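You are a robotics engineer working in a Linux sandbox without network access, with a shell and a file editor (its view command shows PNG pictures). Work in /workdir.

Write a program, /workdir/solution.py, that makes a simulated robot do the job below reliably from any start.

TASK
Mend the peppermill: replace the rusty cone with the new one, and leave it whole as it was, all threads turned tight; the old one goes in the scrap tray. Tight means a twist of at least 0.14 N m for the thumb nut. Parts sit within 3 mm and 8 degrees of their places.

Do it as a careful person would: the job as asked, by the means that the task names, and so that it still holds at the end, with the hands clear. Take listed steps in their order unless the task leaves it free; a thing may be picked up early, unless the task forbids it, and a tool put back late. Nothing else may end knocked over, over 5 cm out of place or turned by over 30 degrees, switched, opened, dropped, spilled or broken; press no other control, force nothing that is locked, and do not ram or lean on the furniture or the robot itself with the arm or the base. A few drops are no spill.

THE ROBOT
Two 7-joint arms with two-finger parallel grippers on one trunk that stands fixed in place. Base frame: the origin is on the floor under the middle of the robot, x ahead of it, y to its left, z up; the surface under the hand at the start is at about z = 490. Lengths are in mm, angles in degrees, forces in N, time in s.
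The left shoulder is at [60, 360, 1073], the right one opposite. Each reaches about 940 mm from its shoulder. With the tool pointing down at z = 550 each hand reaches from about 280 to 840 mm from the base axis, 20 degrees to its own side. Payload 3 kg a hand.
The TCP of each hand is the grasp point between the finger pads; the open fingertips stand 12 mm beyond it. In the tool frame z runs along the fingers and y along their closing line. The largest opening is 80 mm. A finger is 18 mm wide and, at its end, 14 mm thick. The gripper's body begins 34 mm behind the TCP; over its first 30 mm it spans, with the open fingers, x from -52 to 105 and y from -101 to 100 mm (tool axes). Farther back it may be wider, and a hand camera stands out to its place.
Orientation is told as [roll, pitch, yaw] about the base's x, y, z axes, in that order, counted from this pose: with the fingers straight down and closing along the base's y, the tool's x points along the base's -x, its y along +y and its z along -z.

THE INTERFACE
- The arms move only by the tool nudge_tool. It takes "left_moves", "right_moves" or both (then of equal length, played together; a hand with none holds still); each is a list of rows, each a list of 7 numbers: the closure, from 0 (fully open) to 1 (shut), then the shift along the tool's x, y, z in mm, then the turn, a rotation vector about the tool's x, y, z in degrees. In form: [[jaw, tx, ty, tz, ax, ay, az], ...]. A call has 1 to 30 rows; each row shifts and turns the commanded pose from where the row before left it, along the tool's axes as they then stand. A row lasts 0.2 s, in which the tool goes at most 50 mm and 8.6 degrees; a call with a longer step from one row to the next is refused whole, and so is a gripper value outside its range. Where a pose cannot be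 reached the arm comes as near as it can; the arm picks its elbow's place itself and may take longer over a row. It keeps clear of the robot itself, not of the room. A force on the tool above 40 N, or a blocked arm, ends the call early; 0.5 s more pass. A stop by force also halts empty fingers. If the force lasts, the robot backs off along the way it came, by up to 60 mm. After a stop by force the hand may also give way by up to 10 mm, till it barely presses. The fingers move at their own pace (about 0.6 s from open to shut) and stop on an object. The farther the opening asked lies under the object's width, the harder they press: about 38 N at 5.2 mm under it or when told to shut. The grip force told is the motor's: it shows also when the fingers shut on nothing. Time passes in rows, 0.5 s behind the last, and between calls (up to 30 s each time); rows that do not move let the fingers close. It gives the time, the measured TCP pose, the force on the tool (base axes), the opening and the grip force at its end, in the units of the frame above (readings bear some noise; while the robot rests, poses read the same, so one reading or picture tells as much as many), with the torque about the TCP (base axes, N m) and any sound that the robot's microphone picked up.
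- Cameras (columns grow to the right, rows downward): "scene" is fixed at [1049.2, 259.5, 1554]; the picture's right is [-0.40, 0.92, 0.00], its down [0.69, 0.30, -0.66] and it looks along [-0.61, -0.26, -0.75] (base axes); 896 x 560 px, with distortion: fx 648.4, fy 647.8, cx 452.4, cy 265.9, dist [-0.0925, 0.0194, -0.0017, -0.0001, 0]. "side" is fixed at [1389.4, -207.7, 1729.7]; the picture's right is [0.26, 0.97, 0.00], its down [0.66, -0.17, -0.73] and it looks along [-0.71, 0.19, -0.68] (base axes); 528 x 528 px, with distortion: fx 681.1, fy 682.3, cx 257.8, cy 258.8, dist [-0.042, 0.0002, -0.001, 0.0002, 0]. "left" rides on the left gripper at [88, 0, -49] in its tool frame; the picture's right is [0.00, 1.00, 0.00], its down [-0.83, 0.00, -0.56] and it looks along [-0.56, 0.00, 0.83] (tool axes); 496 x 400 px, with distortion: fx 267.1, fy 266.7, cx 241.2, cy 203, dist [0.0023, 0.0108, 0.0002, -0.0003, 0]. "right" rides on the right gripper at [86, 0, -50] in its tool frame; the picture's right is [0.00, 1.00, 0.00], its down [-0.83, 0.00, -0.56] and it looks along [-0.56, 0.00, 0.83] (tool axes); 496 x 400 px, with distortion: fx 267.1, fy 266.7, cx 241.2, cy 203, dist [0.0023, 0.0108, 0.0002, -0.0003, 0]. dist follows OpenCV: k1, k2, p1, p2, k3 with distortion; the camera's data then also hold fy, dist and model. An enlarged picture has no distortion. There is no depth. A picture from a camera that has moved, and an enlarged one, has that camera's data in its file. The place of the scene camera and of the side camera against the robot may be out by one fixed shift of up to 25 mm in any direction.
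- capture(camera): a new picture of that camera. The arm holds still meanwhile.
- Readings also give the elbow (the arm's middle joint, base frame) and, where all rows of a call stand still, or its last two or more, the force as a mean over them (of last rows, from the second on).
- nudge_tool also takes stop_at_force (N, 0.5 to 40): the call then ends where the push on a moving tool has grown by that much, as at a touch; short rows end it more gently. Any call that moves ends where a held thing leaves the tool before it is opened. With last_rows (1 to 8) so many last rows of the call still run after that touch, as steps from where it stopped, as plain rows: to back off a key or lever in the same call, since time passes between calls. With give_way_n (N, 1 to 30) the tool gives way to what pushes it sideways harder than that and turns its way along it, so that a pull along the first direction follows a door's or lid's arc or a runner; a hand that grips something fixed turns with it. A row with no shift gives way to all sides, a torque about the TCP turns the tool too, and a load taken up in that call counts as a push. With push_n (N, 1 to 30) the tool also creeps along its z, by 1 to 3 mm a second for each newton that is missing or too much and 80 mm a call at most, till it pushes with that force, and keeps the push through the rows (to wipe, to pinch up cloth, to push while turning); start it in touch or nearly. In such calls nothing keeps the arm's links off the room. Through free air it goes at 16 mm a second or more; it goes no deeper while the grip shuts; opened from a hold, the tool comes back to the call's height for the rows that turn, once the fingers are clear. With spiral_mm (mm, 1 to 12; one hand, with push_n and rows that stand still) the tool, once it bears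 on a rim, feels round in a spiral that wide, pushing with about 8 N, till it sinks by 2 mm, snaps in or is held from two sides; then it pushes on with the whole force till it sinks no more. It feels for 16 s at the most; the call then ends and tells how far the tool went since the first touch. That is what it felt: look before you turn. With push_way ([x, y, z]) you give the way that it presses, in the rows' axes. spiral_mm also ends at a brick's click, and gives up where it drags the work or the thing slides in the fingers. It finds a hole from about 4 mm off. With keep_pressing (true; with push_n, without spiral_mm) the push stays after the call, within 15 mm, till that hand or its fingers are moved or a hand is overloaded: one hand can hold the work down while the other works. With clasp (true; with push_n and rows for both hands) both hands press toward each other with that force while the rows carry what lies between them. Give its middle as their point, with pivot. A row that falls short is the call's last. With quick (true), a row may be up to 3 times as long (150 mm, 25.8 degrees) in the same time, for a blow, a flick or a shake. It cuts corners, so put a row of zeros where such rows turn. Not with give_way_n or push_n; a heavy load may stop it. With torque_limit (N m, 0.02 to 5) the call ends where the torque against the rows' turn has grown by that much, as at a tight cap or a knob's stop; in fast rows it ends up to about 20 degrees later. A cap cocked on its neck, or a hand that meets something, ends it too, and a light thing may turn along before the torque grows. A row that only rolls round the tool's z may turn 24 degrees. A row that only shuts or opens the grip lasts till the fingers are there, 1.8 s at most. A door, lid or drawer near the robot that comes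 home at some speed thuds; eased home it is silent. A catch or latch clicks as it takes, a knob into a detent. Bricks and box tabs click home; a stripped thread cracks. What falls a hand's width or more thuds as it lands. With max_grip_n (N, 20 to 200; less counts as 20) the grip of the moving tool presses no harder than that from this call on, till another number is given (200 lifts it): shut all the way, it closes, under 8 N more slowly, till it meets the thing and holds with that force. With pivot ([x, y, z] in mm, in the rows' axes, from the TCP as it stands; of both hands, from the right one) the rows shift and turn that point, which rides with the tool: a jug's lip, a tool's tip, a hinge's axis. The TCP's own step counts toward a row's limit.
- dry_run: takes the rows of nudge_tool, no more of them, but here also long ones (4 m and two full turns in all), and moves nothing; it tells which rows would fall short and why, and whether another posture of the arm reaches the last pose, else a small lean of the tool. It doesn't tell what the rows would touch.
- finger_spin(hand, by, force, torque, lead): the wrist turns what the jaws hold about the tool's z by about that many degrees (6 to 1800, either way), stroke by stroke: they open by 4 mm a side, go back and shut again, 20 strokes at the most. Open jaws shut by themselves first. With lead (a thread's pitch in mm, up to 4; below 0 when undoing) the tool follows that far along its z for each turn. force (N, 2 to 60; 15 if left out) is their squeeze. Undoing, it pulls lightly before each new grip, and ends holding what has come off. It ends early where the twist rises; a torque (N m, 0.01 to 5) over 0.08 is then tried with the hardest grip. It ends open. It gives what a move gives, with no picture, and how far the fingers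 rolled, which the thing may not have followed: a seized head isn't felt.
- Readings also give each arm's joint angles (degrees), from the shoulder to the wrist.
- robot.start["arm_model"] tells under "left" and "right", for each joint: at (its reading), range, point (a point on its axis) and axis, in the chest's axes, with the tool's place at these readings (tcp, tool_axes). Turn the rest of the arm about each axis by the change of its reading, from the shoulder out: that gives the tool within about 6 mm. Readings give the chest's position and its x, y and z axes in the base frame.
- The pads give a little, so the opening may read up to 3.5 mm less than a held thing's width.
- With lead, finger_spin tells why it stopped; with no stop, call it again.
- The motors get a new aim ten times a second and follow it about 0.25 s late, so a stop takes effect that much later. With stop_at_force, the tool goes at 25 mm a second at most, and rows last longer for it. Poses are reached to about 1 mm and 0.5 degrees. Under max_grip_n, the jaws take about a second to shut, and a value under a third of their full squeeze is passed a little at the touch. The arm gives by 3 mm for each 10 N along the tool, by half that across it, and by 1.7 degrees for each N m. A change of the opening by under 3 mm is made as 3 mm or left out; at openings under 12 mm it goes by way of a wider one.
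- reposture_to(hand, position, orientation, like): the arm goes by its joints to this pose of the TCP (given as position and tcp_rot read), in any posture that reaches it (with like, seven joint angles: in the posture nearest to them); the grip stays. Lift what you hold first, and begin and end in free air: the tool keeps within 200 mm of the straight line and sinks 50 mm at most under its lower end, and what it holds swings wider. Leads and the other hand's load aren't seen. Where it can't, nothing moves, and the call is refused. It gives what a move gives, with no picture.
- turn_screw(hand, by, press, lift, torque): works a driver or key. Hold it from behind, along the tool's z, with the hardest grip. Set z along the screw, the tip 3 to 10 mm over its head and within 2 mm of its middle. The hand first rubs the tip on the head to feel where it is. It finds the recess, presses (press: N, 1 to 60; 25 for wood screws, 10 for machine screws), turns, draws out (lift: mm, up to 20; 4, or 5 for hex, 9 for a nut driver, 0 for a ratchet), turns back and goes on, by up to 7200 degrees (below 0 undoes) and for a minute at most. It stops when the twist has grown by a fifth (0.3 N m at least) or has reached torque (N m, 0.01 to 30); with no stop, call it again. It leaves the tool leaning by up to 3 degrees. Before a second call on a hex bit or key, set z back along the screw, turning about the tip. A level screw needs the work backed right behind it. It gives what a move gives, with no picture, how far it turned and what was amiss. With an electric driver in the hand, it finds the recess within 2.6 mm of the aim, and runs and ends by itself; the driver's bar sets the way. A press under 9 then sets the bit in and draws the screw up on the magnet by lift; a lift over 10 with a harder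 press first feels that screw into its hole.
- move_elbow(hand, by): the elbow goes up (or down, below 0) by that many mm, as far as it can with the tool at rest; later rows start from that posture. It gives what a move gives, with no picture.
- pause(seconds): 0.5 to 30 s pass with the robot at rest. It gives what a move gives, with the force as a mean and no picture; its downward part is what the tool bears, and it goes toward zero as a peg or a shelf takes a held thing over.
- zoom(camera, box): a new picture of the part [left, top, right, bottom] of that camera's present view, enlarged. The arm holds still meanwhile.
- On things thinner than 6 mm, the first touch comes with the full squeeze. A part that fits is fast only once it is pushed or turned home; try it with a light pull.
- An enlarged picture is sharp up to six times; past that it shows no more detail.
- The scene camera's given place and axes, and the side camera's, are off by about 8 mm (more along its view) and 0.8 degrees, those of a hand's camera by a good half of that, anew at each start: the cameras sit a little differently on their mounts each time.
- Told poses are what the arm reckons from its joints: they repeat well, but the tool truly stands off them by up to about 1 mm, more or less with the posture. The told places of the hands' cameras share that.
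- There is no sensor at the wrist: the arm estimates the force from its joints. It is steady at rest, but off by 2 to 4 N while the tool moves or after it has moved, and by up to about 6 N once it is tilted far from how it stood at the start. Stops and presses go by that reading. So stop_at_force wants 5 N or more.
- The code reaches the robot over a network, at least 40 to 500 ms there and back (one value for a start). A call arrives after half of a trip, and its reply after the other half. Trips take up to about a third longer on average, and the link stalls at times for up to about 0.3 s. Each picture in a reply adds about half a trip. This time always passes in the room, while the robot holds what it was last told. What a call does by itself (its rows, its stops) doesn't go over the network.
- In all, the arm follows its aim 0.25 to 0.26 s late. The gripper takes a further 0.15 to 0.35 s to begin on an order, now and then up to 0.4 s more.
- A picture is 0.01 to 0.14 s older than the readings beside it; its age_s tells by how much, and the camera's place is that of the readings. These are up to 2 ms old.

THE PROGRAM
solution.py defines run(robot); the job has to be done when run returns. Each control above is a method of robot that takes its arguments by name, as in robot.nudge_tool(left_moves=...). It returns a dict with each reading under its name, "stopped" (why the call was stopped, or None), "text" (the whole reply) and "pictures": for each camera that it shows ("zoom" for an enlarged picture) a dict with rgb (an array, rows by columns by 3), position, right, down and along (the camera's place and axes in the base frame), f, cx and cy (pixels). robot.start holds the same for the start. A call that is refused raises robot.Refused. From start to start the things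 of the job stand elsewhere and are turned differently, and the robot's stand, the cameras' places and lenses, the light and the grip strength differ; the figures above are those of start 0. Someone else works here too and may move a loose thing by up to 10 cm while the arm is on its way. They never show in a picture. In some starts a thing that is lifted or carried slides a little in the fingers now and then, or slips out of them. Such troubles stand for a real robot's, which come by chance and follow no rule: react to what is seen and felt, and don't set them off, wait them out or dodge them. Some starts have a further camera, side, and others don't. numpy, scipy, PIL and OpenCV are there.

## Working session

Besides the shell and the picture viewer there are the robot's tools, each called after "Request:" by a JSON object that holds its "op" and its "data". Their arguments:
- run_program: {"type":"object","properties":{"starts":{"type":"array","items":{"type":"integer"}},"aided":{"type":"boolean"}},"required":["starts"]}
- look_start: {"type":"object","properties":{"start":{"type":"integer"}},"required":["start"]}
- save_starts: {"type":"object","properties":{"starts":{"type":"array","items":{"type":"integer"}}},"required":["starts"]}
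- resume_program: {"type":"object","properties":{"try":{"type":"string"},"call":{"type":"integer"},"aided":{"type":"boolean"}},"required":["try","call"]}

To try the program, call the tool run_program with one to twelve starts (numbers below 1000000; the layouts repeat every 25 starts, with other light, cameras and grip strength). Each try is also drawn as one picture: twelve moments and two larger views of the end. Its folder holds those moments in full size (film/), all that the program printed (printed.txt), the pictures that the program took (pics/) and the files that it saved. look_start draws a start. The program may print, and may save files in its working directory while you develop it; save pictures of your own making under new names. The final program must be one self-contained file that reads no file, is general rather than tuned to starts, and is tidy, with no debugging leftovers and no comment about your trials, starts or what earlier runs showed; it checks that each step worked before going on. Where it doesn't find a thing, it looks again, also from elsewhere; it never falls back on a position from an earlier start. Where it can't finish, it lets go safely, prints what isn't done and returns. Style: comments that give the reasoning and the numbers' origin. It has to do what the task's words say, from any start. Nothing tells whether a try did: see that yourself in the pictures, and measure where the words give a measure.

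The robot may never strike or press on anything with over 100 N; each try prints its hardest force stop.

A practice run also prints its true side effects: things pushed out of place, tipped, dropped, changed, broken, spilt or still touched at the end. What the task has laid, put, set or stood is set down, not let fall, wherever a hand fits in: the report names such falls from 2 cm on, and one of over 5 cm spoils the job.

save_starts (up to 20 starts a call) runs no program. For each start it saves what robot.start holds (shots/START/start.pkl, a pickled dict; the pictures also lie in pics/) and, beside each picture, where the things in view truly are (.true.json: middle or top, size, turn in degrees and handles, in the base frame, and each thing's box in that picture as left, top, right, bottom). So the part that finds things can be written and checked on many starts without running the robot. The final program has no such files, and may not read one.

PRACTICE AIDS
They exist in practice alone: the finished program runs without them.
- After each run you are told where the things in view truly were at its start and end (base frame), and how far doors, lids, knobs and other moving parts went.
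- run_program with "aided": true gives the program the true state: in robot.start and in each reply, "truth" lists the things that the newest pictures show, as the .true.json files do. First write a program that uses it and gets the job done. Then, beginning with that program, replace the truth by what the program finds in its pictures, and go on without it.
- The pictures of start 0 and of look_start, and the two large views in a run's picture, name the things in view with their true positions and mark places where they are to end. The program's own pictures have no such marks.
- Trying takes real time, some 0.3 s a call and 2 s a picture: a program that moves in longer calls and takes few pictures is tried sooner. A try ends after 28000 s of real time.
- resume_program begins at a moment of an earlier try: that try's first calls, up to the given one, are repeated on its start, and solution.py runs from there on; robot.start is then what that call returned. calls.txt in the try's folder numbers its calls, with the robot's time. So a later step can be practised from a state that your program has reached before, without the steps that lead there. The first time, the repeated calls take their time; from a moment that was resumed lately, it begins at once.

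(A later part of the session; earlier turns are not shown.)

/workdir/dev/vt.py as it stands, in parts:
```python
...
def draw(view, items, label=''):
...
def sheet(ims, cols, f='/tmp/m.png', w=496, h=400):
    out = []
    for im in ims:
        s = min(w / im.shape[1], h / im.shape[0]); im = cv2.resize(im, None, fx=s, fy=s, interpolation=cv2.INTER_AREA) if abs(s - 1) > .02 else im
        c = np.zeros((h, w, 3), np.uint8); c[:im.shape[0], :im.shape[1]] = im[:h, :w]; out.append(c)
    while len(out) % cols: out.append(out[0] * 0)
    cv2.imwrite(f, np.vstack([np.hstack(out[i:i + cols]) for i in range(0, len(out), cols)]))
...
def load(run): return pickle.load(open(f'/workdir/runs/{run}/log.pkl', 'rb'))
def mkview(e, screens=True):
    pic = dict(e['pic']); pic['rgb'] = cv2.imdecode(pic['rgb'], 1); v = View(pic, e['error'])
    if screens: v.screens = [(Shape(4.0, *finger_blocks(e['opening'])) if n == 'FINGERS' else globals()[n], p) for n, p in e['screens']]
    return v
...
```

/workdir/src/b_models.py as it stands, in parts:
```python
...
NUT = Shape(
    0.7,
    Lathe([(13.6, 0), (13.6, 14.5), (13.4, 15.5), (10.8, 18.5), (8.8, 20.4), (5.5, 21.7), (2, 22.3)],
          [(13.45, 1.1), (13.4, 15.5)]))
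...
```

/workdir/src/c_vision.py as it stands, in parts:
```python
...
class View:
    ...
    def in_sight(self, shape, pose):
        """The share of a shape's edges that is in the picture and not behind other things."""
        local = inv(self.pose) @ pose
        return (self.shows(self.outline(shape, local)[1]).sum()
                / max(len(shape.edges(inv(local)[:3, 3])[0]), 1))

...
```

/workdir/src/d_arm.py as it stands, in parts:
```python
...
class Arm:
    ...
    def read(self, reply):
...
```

```bash
cd /workdir; cat > dev/lg.sh <<'E'
#!/bin/bash
# lg.sh run from to [grep -v pattern]
awk -F'|' -v a=$2 -v b=$3 '$1+0>=a && $1+0<=b' /workdir/runs/$1/log.txt | grep -v "${4:-RESID}" | sed -e "s/{'stop_at_force': \([0-9.]*\)}/sf\1/; s/'stopped in row \([0-9]*\) (left hand): TOUCH'/TOUCH\1/; s/, / /g; s/ [0-9.]*s$//" | cut -c1-${5:-170}
E
chmod +x dev/lg.sh; dev/lg.sh 015_start0 95 175 | grep -v " N[0-9]*  \[" ; dev/lg.sh 015_start0 163 175
```

```text
96|272 SEE see_mill MILL 0.83 [721.91 48.65 784.18 y110.8 t0.0]
96|272 SEE see_rise NUT 0.65 [722.08 48.45 943.46 y110.8 t0.3]
99|280  N14 {'torque_limit': 0.45} [722.0 48.5 959.4] [0.1 0.0 80.0] F [-1.7 -0.8 -0.2] Tz -0.15 o 26.0 38.2 
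103|287 SEE see_mill MILL 0.82 [722.08 48.51 784.13 y110.8 t0.0]
103|287 SEE see_rise NUT 0.62 [722.23 48.32 944.42 y110.8 t0.3]
106|295  N14 {'torque_limit': 0.45} [722.2 48.5 961.0] [0.1 0.0 80.1] F [0.3 -0.1 -0.6] Tz -0.11 o 26.5 37.7 
110|302 SEE see_mill MILL 0.82 [722.23 48.74 784.18 y110.8 t0.0]
110|302 SEE see_rise NUT 0.58 [722.39 48.58 945.47 y110.8 t0.3]
113|309  N14 {'torque_limit': 0.45} [722.1 48.5 961.7] [0.1 -0.1 79.9] F [-0.1 0.2 -0.7] Tz -0.13 o 26.0 37.8 
114|311  N5 sf6.0 [722.1 48.5 961.7] [0.1 -0.1 79.8] F [-0.5 -0.2 -2.4] Tz -0.13 o 26.0 37.3 [TOUCH3]
119|320 SEE see_mill MILL 0.82 [722.26 48.76 784.04 y110.8 t0.0]
119|320 SEE see_rise NUT 0.56 [722.44 48.62 946.32 y110.8 t0.2]
122|328  N14 {'torque_limit': 0.45} [722.7 48.9 961.6] [0.1 0.0 80.1] F [-0.7 -0.2 -1.8] Tz 0.03 o 26.0 38.4 
123|330  N5 sf6.0 [722.8 49.0 970.3] [0.0 0.0 79.9] F [-0.2 0.3 -1.6] Tz -0.19 o 26.0 37.7 
124|331 STEP park thumb nut
125|331 SEE tight NUT 0.86 [722.49 49.03 970.63 y50.8 t0.5]
125|331 SEE see_hold NUT 0.86 [722.51 49.08 970.64 y50.8 t0.6]
125|331 HOLD thumb nut [ 0.11  0.37 -0.22 29.09  0.    0.1 ] -> [-0.    0.02 -0.73 29.09 -0.48  0.03]
127|340  N11 sf6.0 [545.9 48.8 787.1] [0.0 0.5 -10.3] F [-0.3 -0.3 0.5] Tz -0.01 o 25.7 37.7 [TOUCH7]
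127|340 CONTACT 3.29
129|344 STEP park crank
131|348 SEE see_mill MILL 0.80 [722.43 48.88 784.12 y110.9 t0.0]
132|348 SEE see_yaw CRANK 0.67 [722.32 48.57 926.18 y-68.0 t3.3]
134|354  N5 sf7.0 [722.5 49.0 939.3] [-0.2 0.2 -68.1] F [0.1 -0.1 -0.3] Tz 0.04 o 36.9 0.0 
137|359  N7 sf10.0 [722.1 49.0 967.6] [-0.2 0.2 -68.1] F [-0.7 0.1 -2.6] Tz -0.21 o 22.6 37.8 
138|359 SEE tight CRANK 0.83 [722.18 49.09 953.89 y-68.5 t4.0]
138|359 SEE see_hold CRANK 0.84 [722.04 49.49 954.04 y-68.4 t4.7]
138|359 HOLD crank [-0.03  0.37 -0.02 -0.09 -0.2  -0.2 ] -> [-0.88  0.08  0.24  0.37  3.77 -0.35]
140|369  N11 sf6.0 [546.3 -47.6 783.1] [-0.5 -3.7 -158.2] F [0.2 -0.1 0.6] Tz 0.09 o 22.6 38.1 [TOUCH10]
140|369 CONTACT -0.83
142|372 STEP park setting wheel
144|376 SEE see_mill MILL 0.70 [722.24 49.01 784.07 y110.9 t0.0]
146|381  N5 sf7.0 [721.8 49.3 929.0] [0.2 0.0 -159.1] F [0.0 -0.7 -0.6] Tz 0.15 o 49.7 0.0 
149|387  N9 sf10.0 [721.9 48.8 966.4] [0.2 0.0 -159.1] F [-0.2 -0.1 -2.3] Tz -0.27 o 35.4 37.5 
150|387 SEE tight WHEEL 0.74 [722.27 49.19 953.28 y110.9 t0.0]
150|387 SEE see_hold WHEEL 0.74 [722.25 49.18 953.26 y110.9 t0.1]
150|387 HOLD setting wheel [ 0.34  0.37 -0.56 90.02  0.    0.2 ] -> [ 0.49 -0.23 -0.38 90.02 -0.03  0.2 ]
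152|395  N10 sf6.0 [545.9 143.8 784.2] [0.2 0.0 -159.1] F [0.0 -0.3 -0.9] Tz 0.0 o 35.1 36.7 [TOUCH8]
152|395 CONTACT 0.99
154|398 STEP park bridge
156|404 SEE see_mill MILL 0.82 [722.14 49.09 783.98 y110.8 t0.0]
158|408  N5 sf7.0 [721.9 49.1 916.6] [-0.1 0.1 -69.0] F [0.2 -1.0 0.0] Tz 0.02 o 42.1 0.0 
161|414  N12 sf10.0 [722.5 49.2 967.5] [-0.1 0.1 -69.0] F [-0.1 0.3 -3.4] Tz -0.22 o 27.3 38.4 
162|414 SEE tight BRIDGE 0.47 [722.53 49.30 951.86 y111.1 t1.5]
162|414 SEE see_hold BRIDGE 0.84 [722.37 49.16 949.98 y110.7 t0.1]
162|414 HOLD bridge [  -0.1     0.37    0.32 -179.83   -0.1    -0.1 ] -> [   0.02   -0.16    3.03 -179.74   -0.17   -0.21]
164|423  N10 sf6.0 [465.7 47.9 787.3] [0.0 0.1 -69.0] F [0.7 -0.5 -1.4] Tz 0.15 o 27.3 37.8 [TOUCH9]
164|423 CONTACT -0.20
166|426 STEP scrap
168|430 SEE see_mill MILL 0.77 [722.14 48.91 784.19 y110.8 t0.0]
170|435  N5 sf7.0 [722.3 49.0 917.0] [-0.1 0.1 -69.0] F [-0.2 0.5 0.1] Tz 0.14 o 28.3 0.1 
173|440  N18 sf10.0 [722.2 48.9 944.6] [0.0 0.0 -69.5] F [-1.9 0.9 -2.9] Tz -0.1 o 7.5 38.3 [TOUCH9]
173|440 SETBACK the rusty cone slipped out of the fingers
173|440 Traceback (most recent call last):
163|420  N19  [465.8 48.1 798.9] [-0.1 0.1 -69.0] F [0.7 -0.2 -0.6] Tz 0.08 o 27.3 37.8 
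164|423  N10 sf6.0 [465.7 47.9 787.3] [0.0 0.1 -69.0] F [0.7 -0.5 -1.4] Tz 0.15 o 27.3 37.8 [TOUCH9]
164|423 CONTACT -0.20
165|424  N1  [465.7 47.9 787.3] [0.0 0.0 -69.0] F [0.4 -0.5 -0.9] Tz 0.14 o 42.4 0.0 
166|426  N5  [465.8 48.0 842.3] [0.0 0.0 -69.0] F [-0.8 0.3 -1.0] Tz -0.2 o 42.4 0.1 
166|426 STEP scrap
167|430  N15  [722.1 48.6 1021.5] [-0.1 0.0 -69.0] F [-0.3 0.3 -2.0] Tz -0.01 o 28.3 0.1 
168|430 SEE see_mill MILL 0.77 [722.14 48.91 784.19 y110.8 t0.0]
169|433  N5  [722.6 48.9 934.3] [-0.1 0.0 -69.0] F [-0.3 0.1 -1.3] Tz 0.13 o 28.3 0.1 
170|435  N5 sf7.0 [722.3 49.0 917.0] [-0.1 0.1 -69.0] F [-0.2 0.5 0.1] Tz 0.14 o 28.3 0.1 
171|436  N2  [722.3 48.9 917.3] [-0.1 0.0 -69.0] F [0.1 0.4 0.2] Tz 0.15 o 28.3 0.0 
172|438  N1  [722.3 48.9 917.2] [-0.1 0.1 -69.5] F [-0.1 0.3 0.6] Tz 0.14 o 13.8 37.6 
173|440  N18 sf10.0 [722.2 48.9 944.6] [0.0 0.0 -69.5] F [-1.9 0.9 -2.9] Tz -0.1 o 7.5 38.3 [TOUCH9]
173|440 SETBACK the rusty cone slipped out of the fingers
173|440 Traceback (most recent call last):
```

```bash
cd /workdir; dev/lg.sh 015_start8 145 245 | grep -v " N[0-9]*  \[" | grep -v "SEE tight"; dev/lg.sh 015_start8 222 232
```

```text
145|287  N5 sf7.0 [790.1 161.7 829.6] [0.0 0.1 -135.0] F [0.4 1.3 1.6] Tz 0.09 o 27.9 0.0 
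150|295 SEE see_mill MILL 0.72 [768.61 11.58 784.28 y62.7 t0.0]
151|295 SEE see_hold CONE 0.61 [757.84 16.69 977.22 y62.5 t0.2]
151|295 HOLD new cone [  -0.14    0.37   -0.03 -135.      0.12    0.16] -> [   0.09    0.3     0.29 -135.      0.02    0.33]
154|301  N8 sf6.0 [769.0 10.8 985.2] [0.1 0.1 -72.2] F [0.6 1.1 1.8] Tz 0.06 o 13.9 33.1 
155|305  N14 sf6.0 [768.7 10.9 922.6] [0.1 0.2 -72.3] F [0.4 1.6 0.8] Tz -0.05 o 13.9 33.3 
156|307  N7 sf6.0 [768.9 11.0 917.6] [0.1 0.1 -72.2] F [0.5 1.2 0.7] Tz 0.07 o 13.9 33.1 [TOUCH7]
156|307 CONTACT 0.03
158|310 STEP put_on bridge
160|313 SEE see_close BRIDGE 0.70 [498.89 26.96 770.01 y62.7 t0.5]
162|317  N5 sf7.0 [499.0 26.8 784.5] [-0.1 -0.2 -117.5] F [1.4 -1.0 0.1] Tz 0.04 o 42.8 0.1 
167|325 SEE see_mill MILL 0.73 [768.55 11.38 784.50 y62.7 t0.0]
168|325 SEE see_hold BRIDGE 0.63 [756.82 17.46 1007.95 y62.5 t0.8]
168|325 HOLD bridge [  0.01   0.37  -0.01 179.85  -0.21   0.09] -> [  -0.35    0.47   -0.06 -179.86    0.32    0.23]
171|331  N8 sf6.0 [768.2 11.6 955.2] [0.2 -0.3 -117.4] F [0.7 2.3 -1.2] Tz -0.09 o 27.4 32.9 
172|333  N8 sf6.0 [768.5 11.1 921.9] [0.2 -0.3 -117.5] F [2.1 -1.1 -1.0] Tz 0.07 o 27.4 33.1 
173|335  N7 sf6.0 [768.6 10.9 916.6] [0.2 -0.3 -117.5] F [1.8 -0.2 1.3] Tz 0.06 o 27.4 32.7 [TOUCH7]
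173|335 CONTACT -0.34
175|338 STEP put_on setting wheel
177|342 SEE see_close WHEEL 0.73 [578.99 123.84 770.41 y62.6 t0.1]
179|345  N5 sf7.0 [579.2 123.6 783.7] [-0.3 0.1 -117.4] F [1.2 1.0 0.6] Tz 0.03 o 49.3 0.1 
184|353 SEE see_mill MILL 0.75 [768.62 11.58 784.56 y62.8 t0.0]
185|353 SEE see_hold WHEEL 0.69 [756.27 16.59 1006.15 y62.6 t0.2]
185|353 HOLD setting wheel [  0.06   0.37  -0.11 179.99  -0.08  -0.21] -> [  -0.03    0.37    3.05 -179.91   -0.26    0.03]
188|359  N8 sf6.0 [768.2 11.2 957.1] [-0.1 0.1 -117.3] F [1.9 0.7 0.1] Tz 0.06 o 33.7 33.0 
189|361  N5 sf6.0 [768.6 11.1 937.9] [-0.1 0.1 -117.3] F [2.7 0.8 -0.6] Tz 0.04 o 33.7 32.8 
190|363  N7 sf6.0 [768.4 11.0 933.1] [-0.1 0.1 -117.3] F [2.7 1.2 -1.0] Tz -0.05 o 33.7 33.1 [TOUCH7]
190|363 CONTACT -0.01
192|366 STEP put_on crank
194|370 SEE see_close CRANK 0.60 [578.66 -36.17 771.67 y-118.9 t3.3]
196|373  N5 sf7.0 [578.3 -37.7 785.1] [-0.5 3.4 -118.6] F [1.7 1.4 1.3] Tz 0.15 o 37.6 0.2 
201|381 SEE see_mill MILL 0.74 [768.58 11.59 784.56 y62.8 t0.0]
202|381 SEE see_hold CRANK 0.71 [755.64 17.45 1008.16 y-115.7 t0.3]
202|381 HOLD crank [ 0.61  0.37  0.09 -0.21 -0.16 -0.02] -> [ 0.21  0.55  0.12 -1.19  0.04 -0.22]
205|387  N8 sf6.0 [768.5 11.3 954.6] [-0.2 -0.1 -117.8] F [3.6 -0.6 1.1] Tz 0.02 o 22.5 32.5 
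206|388  N3 sf6.0 [768.6 11.5 944.8] [-0.2 -0.1 -117.8] F [3.9 -0.2 -0.3] Tz 0.06 o 22.5 33.6 
207|390  N7 sf6.0 [768.0 11.6 940.5] [-0.3 -0.1 -117.8] F [2.6 1.1 1.7] Tz -0.07 o 22.5 32.6 [TOUCH6]
207|390 CONTACT 0.32
209|393 STEP start_nut
211|397 SEE see_close NUT 0.85 [594.55 42.25 770.40 y-87.1 t0.1]
213|400  N6 sf7.0 [593.4 41.7 785.2] [0.0 0.1 -162.1] F [0.3 0.2 2.1] Tz 0.1 o 40.5 0.1 
217|406 SETBACK the thumb nut slipped out of the fingers
219|409 SEE see_close NUT 0.17 [596.37 30.66 770.59 y-87.1 t0.0]
227|428 SEE see_close NUT 0.09 [687.49 -122.95 784.57 y0.1 t0.0]
229|430 SEE see_close NUT 0.38 [670.22 -198.58 770.49 y-0.0 t0.0]
237|449 SEE see_close NUT 0.36 [567.93 -15.45 770.92 y-0.0 t0.1]
245|466 Traceback (most recent call last):
222|420  N11  [395.5 42.3 1054.8] [0.1 0.1 -43.3] F [1.5 -0.6 2.8] Tz -0.02 o 40.0 0.1 
224|424  N13  [595.1 -158.3 1054.9] [0.0 0.2 -44.3] F [1.5 1.6 1.6] Tz -0.07 o 40.0 0.1 
226|428  N10  [683.6 -116.3 974.2] [-0.3 0.0 -37.4] F [2.1 1.3 0.4] Tz -0.07 o 40.0 0.1 
227|428 SEE see_close NUT 0.09 [687.49 -122.95 784.57 y0.1 t0.0]
228|430  N8  [640.5 -172.3 960.4] [0.1 -0.1 -42.6] F [1.5 -0.5 0.6] Tz -0.03 o 40.0 0.1 
229|430 SEE see_close NUT 0.38 [670.22 -198.58 770.49 y-0.0 t0.0]
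230|435  N18  [594.2 241.8 1054.2] [0.1 -0.1 -12.4] F [0.2 -0.2 1.2] Tz -0.08 o 40.0 0.0 
232|439  N12  [763.3 55.5 1054.0] [-0.1 0.1 -23.2] F [0.5 0.6 0.7] Tz -0.12 o 40.0 0.0 
```

```bash
cd /workdir; dev/lg.sh 015_start8 210 221; sed -n '214,220p' runs/015_start8/calls.txt | cut -c1-300; cat > /tmp/a.py <<'E'
exec(open('/workdir/dev/vt.py').read())
ims=[]
L=load('015_start8')
for e in [e for e in L if e['tag']=='see_close' and e['shape']=='NUT']:
    v=mkview(e); ims.append(draw(v,[(NUT,e['pose'])],'%d %.2f %.2f'%(e['call'],e['share'], v.in_sight(NUT,e['pose']))))
fs=sorted(glob.glob('runs/015_start8/pics/*.png')); print(fs[-16:])
ims.append(cv2.imread(fs[-13]))
sheet(ims,3)
E
python3 /tmp/a.py
```

```text
210|397  N15  [595.6 43.2 840.1] [0.0 0.2 -162.1] F [0.4 -1.0 1.6] Tz -0.08 o 40.5 0.1 
211|397 SEE see_close NUT 0.85 [594.55 42.25 770.40 y-87.1 t0.1]
212|398  N4  [594.2 41.6 809.2] [0.0 0.1 -162.1] F [2.0 -1.0 2.2] Tz 0.01 o 40.5 0.0 
213|400  N6 sf7.0 [593.4 41.7 785.2] [0.0 0.1 -162.1] F [0.3 0.2 2.1] Tz 0.1 o 40.5 0.1 
214|402  N2  [593.5 41.8 785.3] [0.0 0.2 -162.1] F [0.5 0.3 2.1] Tz 0.09 o 40.5 0.1 
215|403  N1  [593.6 41.9 785.2] [0.1 -0.3 -162.1] F [-0.5 0.0 1.1] Tz -0.08 o 25.7 33.4 
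216|404  N4  [594.5 41.8 810.0] [0.1 -0.4 -162.1] F [0.5 0.9 0.4] Tz 0.01 o 25.7 33.1 
217|406  N30  [593.6 41.9 986.3] [0.2 -0.3 -162.1] F [0.9 -1.2 2.3] Tz 0.02 o 0.0 22.8 ['heard: thud' 'stopped in row 5 (left hand): the held thing left the tool; the com
217|406 SETBACK the thumb nut slipped out of the fingers
218|409  N10  [594.8 41.9 839.7] [-0.1 0.1 -162.1] F [0.4 0.9 1.1] Tz 0.09 o 40.0 0.1 
219|409 SEE see_close NUT 0.17 [596.37 30.66 770.59 y-87.1 t0.0]
220|415  N27  [595.5 42.0 1054.3] [0.2 0.2 -30.7] F [1.6 1.1 1.4] Tz -0.15 o 40.0 0.1 
214 401.5 s nudge_tool
215 402.8 s nudge_tool
216 404.2 s nudge_tool
217 406.1 s nudge_tool
218 408.8 s nudge_tool
219 409.0 s zoom
220 415.3 s nudge_tool
['runs/015_start8/pics/238_zoom.png', 'runs/015_start8/pics/248_zoom.png', 'runs/015_start8/pics/256_zoom.png', 'runs/015_start8/pics/259_zoom.png', 'runs/015_start8/pics/261_zoom.png', 'runs/015_start8/pics/263_zoom.png', 'runs/015_start8/pics/265_zoom.png', 'runs/015_start8/pics/267_zoom.png', 'runs/015_start8/pics/269_zoom.png', 'runs/015_start8/pics/272_zoom.png', 'runs/015_start8/pics/274_zoom.png', 'runs/015_start8/pics/276_zoom.png', 'runs/015_start8/pics/278_zoom.png', 'runs/015_start8/pics/280_zoom.png', 'runs/015_start8/pics/282_zoom.png', 'runs/015_start8/pics/285_zoom.png']
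```

View /tmp/m.png

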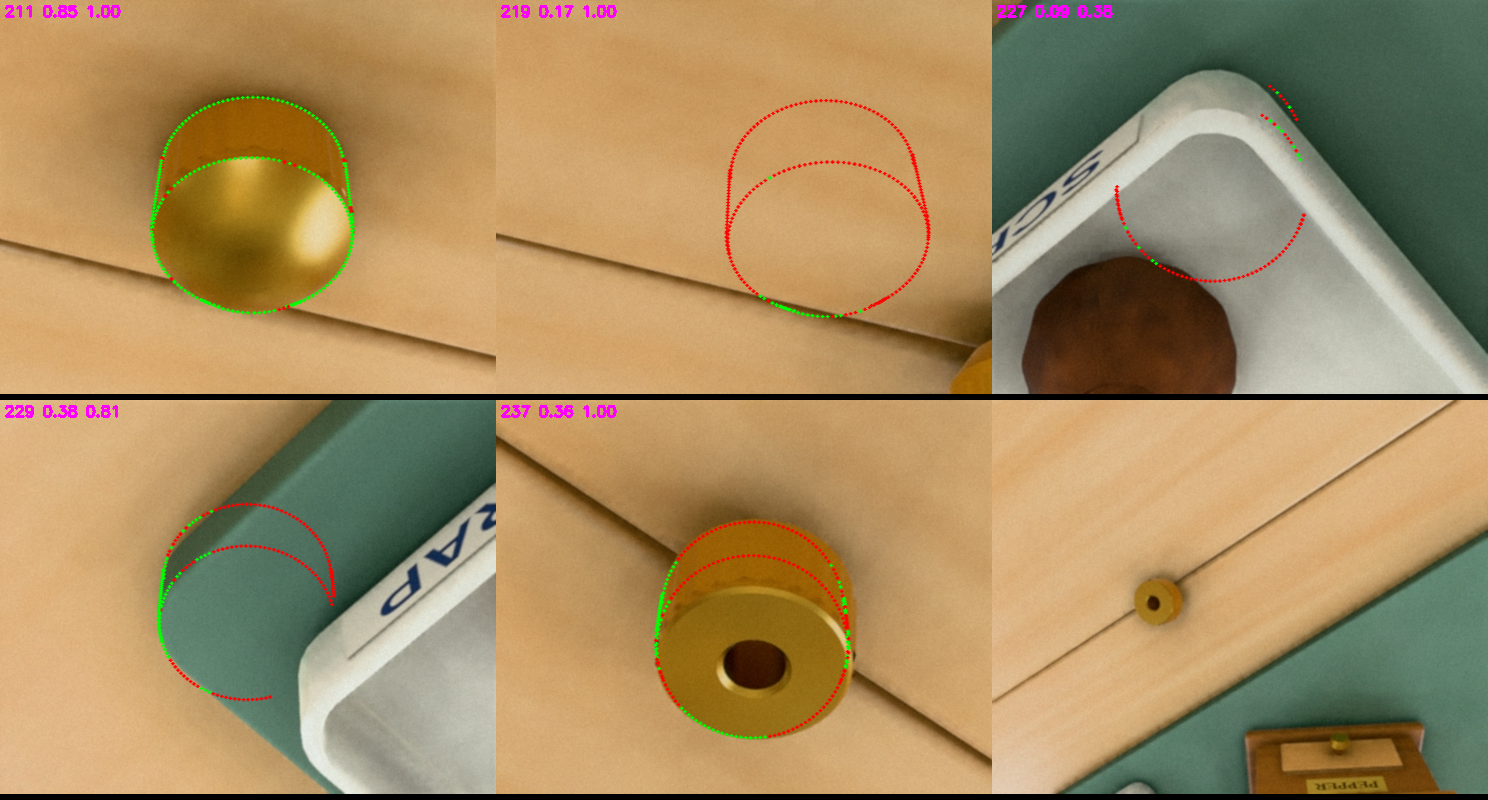

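```bash
cd /workdir; grep -n "STEP" runs/015_start10/log.txt | tr '\n' ';' | cut -c1-900; echo; dev/lg.sh 015_start10 222 300 | grep -v " N[0-9]*  \[" | grep -v "SEE tight"| cut -c1-140
```

```text
2:1|2 STEP _ca;19:16|34 STEP take_stock;71:74|513 STEP unscrew;138:129|609 STEP park thumb nut;147:134|620 STEP park crank;166:147|643 STEP park setting wheel;184:159|667 STEP park bridge;201:171|691 STEP scrap;221:186|721 STEP put_on new cone;263:216|776 STEP put_on bridge;288:233|806 STEP put_on setting wheel;326:257|841 STEP put_on crank;370:288|883 STEP start_nut;392:305|918 STEP screw_down;454:352|1001 STEP tighten probe;

225|794 SEE see_mill MILL 0.78 [736.48 78.62 783.80 y88.4 t0.0]
226|794 SEE see_hold BRIDGE 0.78 [736.64 77.93 1006.80 y88.3 t0.2]
226|794 HOLD bridge [  -0.05    0.37    0.13 -179.98    0.08    0.28] -> [  -0.53   -0.1     0.23 -179.91    0.3     0.3 ]
229|799  N8 sf6.0 [737.3 79.4 954.3] [0.3 -0.5 -91.6] F [0.4 -0.4 -1.8] Tz 0.22 o 27.2 41.2 
230|802  N8 sf6.0 [736.9 79.7 920.8] [0.3 -0.5 -91.6] F [0.0 -0.8 -2.4] Tz 0.02 o 27.2 40.9 
231|804  N7 sf6.0 [737.1 79.4 916.4] [0.3 -0.5 -91.6] F [-0.4 0.0 -1.6] Tz -0.02 o 27.2 40.8 [TOUCH7]
231|804 CONTACT -0.12
233|806 STEP put_on setting wheel
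235|809 SEE see_close WHEEL 0.80 [559.75 173.20 769.82 y-136.4 t0.0]
237|812  N5 sf7.0 [560.3 173.5 783.2] [0.0 -0.1 -91.6] F [0.2 0.1 -0.2] Tz -0.02 o 49.2 0.0 
242|822 SEE see_mill MILL 0.65 [736.52 78.35 783.55 y88.5 t0.0]
243|822 SEE see_hold WHEEL 0.73 [736.50 79.44 1007.73 y124.7 t0.2]
243|822 HOLD setting wheel [-0.51  0.37  0.08 44.81  0.1   0.01] -> [-0.55 -0.02  0.05 44.81  0.04  0.07]
246|827  N8 sf6.0 [737.5 78.1 959.4] [0.0 -0.2 169.5] F [-0.6 -1.0 -2.1] Tz -0.01 o 34.8 40.8 [TOUCH6]
247|828  N3 sf10.0 [737.6 78.4 966.8] [0.0 -0.2 169.5] F [0.1 0.2 -2.3] Tz -0.02 o 34.8 40.8 
247|828 SETBACK the setting wheel stopped 30.3 mm over its seat
249|830 SEE see_mill MILL 0.62 [736.46 78.34 783.56 y88.4 t0.0]
250|830 SEE see_hold WHEEL 0.74 [737.05 78.00 1008.42 y124.7 t0.5]
250|830 HOLD setting wheel [-0.55 -0.02  0.05 44.81  0.04  0.07] -> [-0.41  0.02  0.17 44.81 -0.28  0.08]
253|835  N8 sf6.0 [737.2 78.2 953.6] [0.0 0.4 169.0] F [-0.4 -0.5 -2.0] Tz 0.02 o 34.8 41.3 
254|837  N5 sf6.0 [737.3 78.0 934.6] [0.0 0.4 169.0] F [0.8 -1.0 -2.5] Tz -0.04 o 34.8 40.2 
255|838  N7 sf6.0 [737.1 78.3 929.2] [0.0 0.4 169.0] F [-1.2 -0.8 -0.2] Tz -0.03 o 34.8 40.6 [TOUCH6]
255|838 CONTACT -0.03
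257|841 STEP put_on crank
259|845 SEE see_close CRANK 0.69 [544.07 -0.91 770.68 y-135.9 t3.5]
261|849  N5 sf7.0 [543.5 -2.1 784.6] [0.0 3.6 -135.9] F [-0.9 -0.9 -1.7] Tz 0.04 o 36.8 0.1 
266|856 SEE see_mill MILL 0.76 [736.93 78.68 783.69 y88.4 t0.0]
267|856 SEE see_hold CRANK 0.80 [737.28 78.12 1007.47 y-91.3 t0.3]
267|856 HOLD crank [ 0.16  0.37  0.56  0.04 -0.06  0.15] -> [ 0.1   0.43  0.65  0.08 -0.22 -0.19]
270|862  N8 sf6.0 [736.9 78.6 960.3] [-0.2 0.3 -91.2] F [0.2 -0.9 -2.8] Tz 0.01 o 22.4 40.8 [TOUCH7]
271|863  N3 sf10.0 [736.7 78.6 966.7] [-0.2 0.3 -91.2] F [-0.7 -1.1 -2.2] Tz -0.05 o 22.4 41.1 
271|863 SETBACK the crank stopped 20.5 mm over its seat
273|864 SEE see_mill MILL 0.79 [736.80 78.61 783.82 y88.5 t0.0]
274|864 SEE see_hold CRANK 0.83 [737.44 78.58 1008.02 y-91.3 t0.3]
274|864 HOLD crank [ 0.1   0.43  0.65  0.08 -0.22 -0.19] -> [-0.07  0.29  0.51  0.08 -0.3  -0.46]
277|869  N8 sf6.0 [737.0 78.4 960.1] [-0.2 0.3 -91.2] F [0.1 -1.0 -2.5] Tz 0.05 o 22.4 41.0 [TOUCH6]
278|870  N3 sf10.0 [737.0 78.7 967.1] [-0.6 0.1 -91.2] F [-0.9 -0.9 -2.4] Tz 0.09 o 22.4 40.8 
278|870 SETBACK the crank stopped 20.3 mm over its seat
280|872 SEE see_mill MILL 0.75 [736.72 78.69 783.69 y88.5 t0.0]
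281|872 SEE see_hold CRANK 0.85 [737.21 79.01 1008.12 y-91.3 t0.1]
281|872 HOLD crank [-0.07  0.29  0.51  0.08 -0.3  -0.46] -> [ 0.07  0.12  0.71  0.11 -0.29 -0.56]
284|878  N8 sf6.0 [737.2 78.3 953.4] [-0.6 0.1 -91.2] F [0.0 -0.9 -2.0] Tz -0.02 o 22.4 41.5 
285|879  N3 sf6.0 [736.3 78.9 944.9] [-0.6 0.1 -91.2] F [0.0 -0.9 -1.8] Tz 0.06 o 22.4 40.9 
286|880  N7 sf6.0 [736.7 78.7 940.0] [-0.6 0.1 -91.2] F [-0.3 -0.6 -0.2] Tz -0.02 o 22.4 40.8 [TOUCH5]
286|880 CONTACT 0.10
288|883 STEP start_nut
290|886 SEE see_close NUT 0.90 [560.72 78.50 769.95 y-61.5 t0.1]
292|890  N6 sf7.0 [560.7 78.9 784.1] [-0.1 0.2 -91.5] F [-0.4 0.2 -0.3] Tz 0.16 o 40.4 0.1 
298|901 SEE see_mill MILL 0.81 [736.70 78.69 783.46 y88.3 t0.0]
299|901 SEE see_hold NUT 0.81 [736.21 79.61 1009.55 y112.5 t0.9]
299|901 HOLD thumb nut [ -0.38   0.37  -0.46 -30.    -0.28  -0.11] -> [ -0.62   0.19  -0.34 -30.    -0.55  -0.08]
```

```bash
cd /workdir; dev/lg.sh 015_start10 300 440 | grep "TQ\|see_mill\|see_rise\|see_yaw\|torque_limit\|CONTACT" | cut -c1-130
```

```text
302|906 CONTACT -0.33
303|914  N30 {'torque_limit': 0.3} [737.2 79.1 961.0] [-0.1 0.5 -154.4] F [-3.7 -1.9 -0.5] Tz -0.01 o 26.4 40.8 
304|917  N8 {'torque_limit': 0.3} [737.2 78.7 960.9] [0.0 0.6 142.9] F [0.4 -1.3 -0.1] Tz 0.03 o 26.4 40.9 
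308|923 SEE see_mill MILL 0.69 [736.34 79.15 783.32 y87.5 t0.0]
308|923 SEE see_rise NUT 0.54 [736.33 78.95 945.53 y87.5 t0.1]
311|931  N14 {'torque_limit': 0.3} [736.2 79.5 960.2] [0.2 0.0 142.4] F [-0.2 -0.8 0.8] Tz 0.05 o 26.0 40.8 
315|937 SEE see_mill MILL 0.75 [736.37 79.07 783.42 y89.0 t0.0]
315|937 SEE see_rise NUT 0.57 [736.31 78.87 944.63 y89.0 t0.2]
318|943  N14 {'torque_limit': 0.3} [736.1 79.2 959.1] [0.1 0.1 142.2] F [-0.3 -1.0 0.6] Tz 0.08 o 26.0 41.0 
322|949 SEE see_mill MILL 0.73 [736.23 79.06 783.46 y89.0 t0.0]
322|949 SEE see_rise NUT 0.61 [736.18 79.02 943.56 y89.0 t0.3]
325|955  N14 {'torque_limit': 0.3} [736.1 79.4 957.3] [-0.2 0.0 142.3] F [-0.3 -1.5 2.2] Tz 0.02 o 26.4 41.2 
329|961 SEE see_mill MILL 0.71 [736.01 79.31 783.40 y89.0 t0.0]
329|961 SEE see_rise NUT 0.66 [735.99 79.10 942.55 y88.9 t0.3]
332|968  N14 {'torque_limit': 0.3} [735.2 80.4 956.0] [0.0 -0.2 142.2] F [-5.9 0.8 0.3] Tz -0.06 o 26.0 41.1 
336|974 SEE see_mill MILL 0.71 [735.59 79.78 783.47 y88.8 t0.0]
336|974 SEE see_rise NUT 0.68 [735.55 79.73 941.51 y88.8 t0.4]
339|982  N14 {'torque_limit': 0.3} [735.3 80.0 955.0] [0.1 0.1 142.3] F [0.0 -0.4 1.4] Tz -0.03 o 26.0 40.8 
343|988 SEE see_mill MILL 0.71 [735.50 79.82 783.52 y88.7 t0.0]
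343|988 SEE see_rise NUT 0.70 [735.48 79.65 940.62 y88.7 t0.3]
346|993  N9 {'torque_limit': 0.3} [735.3 79.4 953.6] [-0.1 -0.1 -114.3] F [-0.2 -2.0 -1.0] Tz 0.02 o 26.4 41.1 
350|998 SEE see_mill MILL 0.72 [735.40 79.80 783.52 y88.8 t0.0]
350|998 SEE see_rise NUT 0.69 [735.35 79.60 939.97 y88.8 t0.3]
355|1004 TQ 0 [0.01 0.02 0.02] 72.6
358|1007 TQ 1 [-0.05 -0.05 -0.05] 62.7
359|1007 SEE see_mill MILL 0.69 [735.44 79.56 783.42 y88.0 t0.0]
362|1010 TQ 2 [0.01 0.   0.  ] 52.4
365|1013 TQ 3 [-0.16 -0.16 -0.16] 42.8
366|1013 SEE see_mill MILL 0.65 [735.48 79.42 783.43 y87.8 t0.0]
369|1016 TQ 4 [-0.07 -0.07 -0.07] 32.7
372|1019 TQ 5 [0.12 0.12 0.12] 22.8
373|1019 SEE see_mill MILL 0.63 [735.56 79.49 783.56 y88.1 t0.0]
376|1022 TQ 6 [0.17 0.2  0.19] 12.7
379|1025 TQ 7 [0.24 0.23 0.19] 3.1
380|1025 SEE see_mill MILL 0.66 [735.64 79.74 783.68 y88.2 t0.0]
383|1028 TQ 8 [0.35 0.32 0.32] -6.8
386|1032 TQ 9 [0.13 0.11 0.11] -17.4
387|1032 SEE see_mill MILL 0.63 [735.41 79.98 783.59 y88.3 t0.0]
390|1035 TQ 10 [0.22 0.2  0.17] -27.2
393|1038 TQ 11 [0.33 0.29 0.25] -37.2
394|1038 SEE see_mill MILL 0.74 [735.76 80.00 783.53 y88.0 t0.0]
397|1041 TQ 12 [0.26 0.26 0.27] -46.9
400|1044 TQ 13 [0.13 0.13 0.12] -57.4
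401|1044 SEE see_mill MILL 0.76 [735.74 79.99 783.55 y88.0 t0.0]
404|1047 TQ 14 [0.51 0.45 0.4 ] -66.8
407|1050 TQ 15 [0.5  0.42 0.42] -76.8
408|1050 SEE see_mill MILL 0.69 [735.90 79.74 783.72 y88.0 t0.0]
411|1053 TQ 16 [0.18 0.16 0.1 ] -86.9
414|1056 TQ 17 [0.41 0.33 0.28] -97.0
415|1056 SEE see_mill MILL 0.63 [735.96 79.77 783.72 y88.0 t0.0]
418|1059 TQ 18 [0.27 0.18 0.14] -107.1
421|1062 TQ 19 [0.49 0.43 0.37] -116.9
422|1062 SEE see_mill MILL 0.74 [736.26 79.73 783.77 y87.9 t0.0]
425|1066 TQ 20 [0.13 0.1  0.08] -127.3
428|1068 TQ 21 [0.53 0.33 0.26] -136.8
429|1068 SEE see_mill MILL 0.78 [736.03 79.60 783.70 y87.9 t0.0]
432|1072 TQ 22 [0.34 0.33 0.29] -147.0
435|1074 TQ 23 [0.43 0.4  0.37] -156.8
436|1074 SEE see_mill MILL 0.77 [735.69 79.70 783.62 y87.9 t0.0]
439|1078 SEE see_mill MILL 0.75 [738.58 75.80 783.73 y87.2 t0.0]
439|1078 SEE see_rise NUT 0.81 [738.65 75.92 939.72 y87.2 t0.3]
440|1078 SEE see_yaw CRANK 0.77 [738.52 75.98 925.79 y-96.7 t2.7]
```

```bash
cd /workdir; nproc; dev/lg.sh 015_start10 16 74 | grep "SEE\|STEP" | cut -c1-100; dev/lg.sh 015_start10 433 438;  dev/lg.sh 015_start10 186 216 | grep -v "SEE tight"| cut -c1-140
```

```text
2
16|34 SEE calibrate PADS 0.92 [736.96 80.00 1032.45 y112.4 t179.8]
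16|34 STEP take_stock
17|34 SEE see_mill MILL 0.76 [735.68 78.19 783.73 y87.9 t0.0]
17|34 SEE see_yaw BRIDGE 0.44 [735.87 77.97 901.93 y87.9 t0.9]
18|34 SEE see_yaw CRANK 0.76 [735.55 78.57 925.62 y-91.8 t6.1]
24|50 SEE see_close TRAY 0.69 [677.84 -45.98 783.59 y87.9 t1.9]
34|150 SEE see_close CONE 0.25 [747.94 326.72 786.72 y-91.7 t103.0]
48|294 SEE see_close CONE 0.40 [325.61 166.18 786.73 y-0.1 t106.2]
50|296 SEE see_close CONE 0.35 [325.43 181.19 786.76 y-0.1 t106.8]
58|358 SEE see_close CONE 0.37 [326.64 54.25 786.75 y0.4 t103.0]
74|513 SEE see_close CONE 0.65 [739.95 343.93 786.86 y-91.8 t103.2]
74|513 STEP unscrew
433|1072  N2 {'push_n': 8.0} [737.0 80.2 946.6] [0.0 0.4 -156.7] F [0.1 -0.4 7.9] Tz 0.43 o 26.6 41.0 
434|1074  N2  [737.0 80.2 946.6] [0.0 0.4 -156.8] F [0.1 0.4 8.0] Tz 0.4 o 26.4 40.9 
435|1074  N2  [737.0 80.2 946.6] [0.0 0.3 -156.8] F [0.0 0.2 8.1] Tz 0.37 o 26.4 40.8 
435|1074 TQ 23 [0.43 0.4  0.37] -156.8
436|1074 SEE see_mill MILL 0.77 [735.69 79.70 783.62 y87.9 t0.0]
437|1076  N1  [736.9 80.2 946.5] [0.0 0.3 -156.8] F [0.4 -0.9 -0.5] Tz 0.13 o 40.4 0.0 
438|1078  N5  [735.7 79.9 1021.1] [-0.1 0.3 -157.3] F [-1.2 -1.1 -0.4] Tz -0.03 o 40.4 0.1 
186|721  N5  [677.0 -47.4 887.3] [-0.1 0.1 68.3] F [-0.1 -1.1 -0.3] Tz -0.06 o 28.8 0.0 
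186|721 STEP put_on new cone
187|726  N23  [741.5 382.0 840.7] [-0.1 39.0 87.5] F [0.4 0.3 0.0] Tz 0.07 o 28.8 0.1 
188|726 SEE see_close CONE 0.59 [738.72 344.24 786.97 y-93.8 t103.7]
189|728  N4  [741.0 381.3 819.5] [0.4 39.3 87.3] F [0.1 0.1 -0.3] Tz -0.06 o 28.8 0.1 
190|731  N8 sf7.0 [740.7 381.7 785.5] [0.3 39.3 86.7] F [0.9 0.1 -1.2] Tz -0.1 o 28.8 0.1 
191|732  N2  [740.6 381.8 785.5] [0.4 39.3 86.8] F [1.0 0.2 -1.1] Tz -0.1 o 28.8 0.0 
192|733  N1  [740.6 381.8 785.5] [0.4 39.3 86.7] F [0.4 0.1 -1.3] Tz -0.08 o 14.2 40.6 
193|734  N4  [740.9 381.7 810.5] [0.3 39.3 86.8] F [1.0 0.1 -2.2] Tz -0.02 o 14.2 41.3 
194|734 SEE see_hold CONE 0.67 [738.07 343.65 811.78 y-92.2 t103.1]
194|734 HOLD new cone [-10.53   0.37   3.21  -0.2   64.36   0.5 ] -> [-10.05   0.34   3.32   1.55  63.96  -1.1 ]
195|742  N30  [667.5 -163.8 827.9] [-0.3 -34.9 -4.5] F [-0.7 -0.1 -1.1] Tz -0.1 o 14.2 40.4 
196|743  N2  [667.3 -163.5 827.3] [-0.3 -34.9 -4.5] F [-1.2 -0.3 -1.7] Tz -0.08 o 14.2 41.1 
197|746  N11 sf6.0 [668.0 -164.0 813.8] [-0.3 -34.9 -4.5] F [-1.6 0.1 -0.8] Tz -0.13 o 14.2 41.1 [TOUCH11]
197|746 CONTACT -0.54
198|747  N1  [667.3 -163.3 814.0] [-0.3 -34.8 -4.5] F [-1.5 -1.3 -2.2] Tz -0.07 o 28.2 0.1 
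199|748  N5  [667.6 -163.1 868.9] [-0.3 -34.9 -4.5] F [-0.4 -0.2 -1.2] Tz -0.11 o 28.2 0.0 
200|751  N11  [656.8 -162.7 870.2] [0.0 0.1 -5.2] F [-0.2 -0.7 -1.1] Tz 0.0 o 28.2 0.1 
201|751 SEE see_close CONE 0.73 [652.82 -161.00 770.02 y-5.3 t0.3]
202|753  N4  [652.8 -161.1 832.2] [0.0 0.0 -5.2] F [0.9 -1.3 -1.1] Tz 0.01 o 28.2 0.0 
203|754  N5 sf7.0 [652.9 -161.0 815.0] [0.0 0.0 -5.2] F [-1.1 -0.7 -0.2] Tz 0.06 o 28.2 0.2 
204|755  N2  [653.0 -160.9 815.2] [0.0 0.0 -5.2] F [-1.1 -0.7 -0.2] Tz 0.06 o 28.2 0.1 
205|756  N1  [652.9 -161.0 815.3] [0.0 0.0 -5.2] F [-1.0 -0.6 0.1] Tz 0.04 o 14.2 41.1 
206|758  N4  [653.0 -161.5 840.0] [0.0 0.0 -5.2] F [-0.3 -1.0 -1.3] Tz 0.09 o 14.2 41.4 
207|763  N20  [737.1 79.1 1022.3] [-0.2 -0.3 73.6] F [0.2 -0.4 -1.7] Tz -0.04 o 14.2 41.2 
208|763 SEE see_mill MILL 0.71 [736.53 78.25 783.77 y88.5 t0.0]
209|763 SEE see_hold CONE 0.58 [737.27 79.37 976.47 y73.5 t0.2]
209|763 HOLD new cone [-0.06  0.37  0.28  0.08  0.18 -0.24] -> [ 0.16 -0.19  0.63  0.08  0.07 -0.23]
210|765  N4  [736.7 78.9 998.2] [-0.2 -0.3 73.7] F [-0.2 -0.9 -1.7] Tz 0.05 o 14.2 40.8 
211|766  N3  [736.7 78.9 998.3] [-0.2 -0.3 73.7] F [-0.3 -1.1 -1.5] Tz 0.05 o 14.2 41.3 
212|768  N8 sf6.0 [736.7 78.5 984.7] [-0.2 -0.2 73.7] F [-0.3 -0.5 -0.6] Tz 0.0 o 14.2 41.1 
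213|771  N14 sf6.0 [736.8 78.1 922.5] [-0.1 -0.2 73.7] F [-2.5 -1.7 -0.1] Tz 0.01 o 14.2 40.9 
214|773  N7 sf6.0 [736.6 78.2 917.2] [-0.2 -0.3 73.7] F [-0.5 -0.6 -1.4] Tz 0.08 o 14.2 40.9 [TOUCH7]
214|773 CONTACT -0.20
215|774  N1  [736.6 78.2 917.1] [-0.2 -0.3 73.7] F [0.0 -0.4 -1.9] Tz 0.08 o 28.2 0.3 
216|776  N5  [737.1 78.4 971.6] [-0.2 -0.3 73.7] F [0.9 -1.7 -0.9] Tz -0.08 o 28.2 0.1 
216|776 STEP put_on bridge
```

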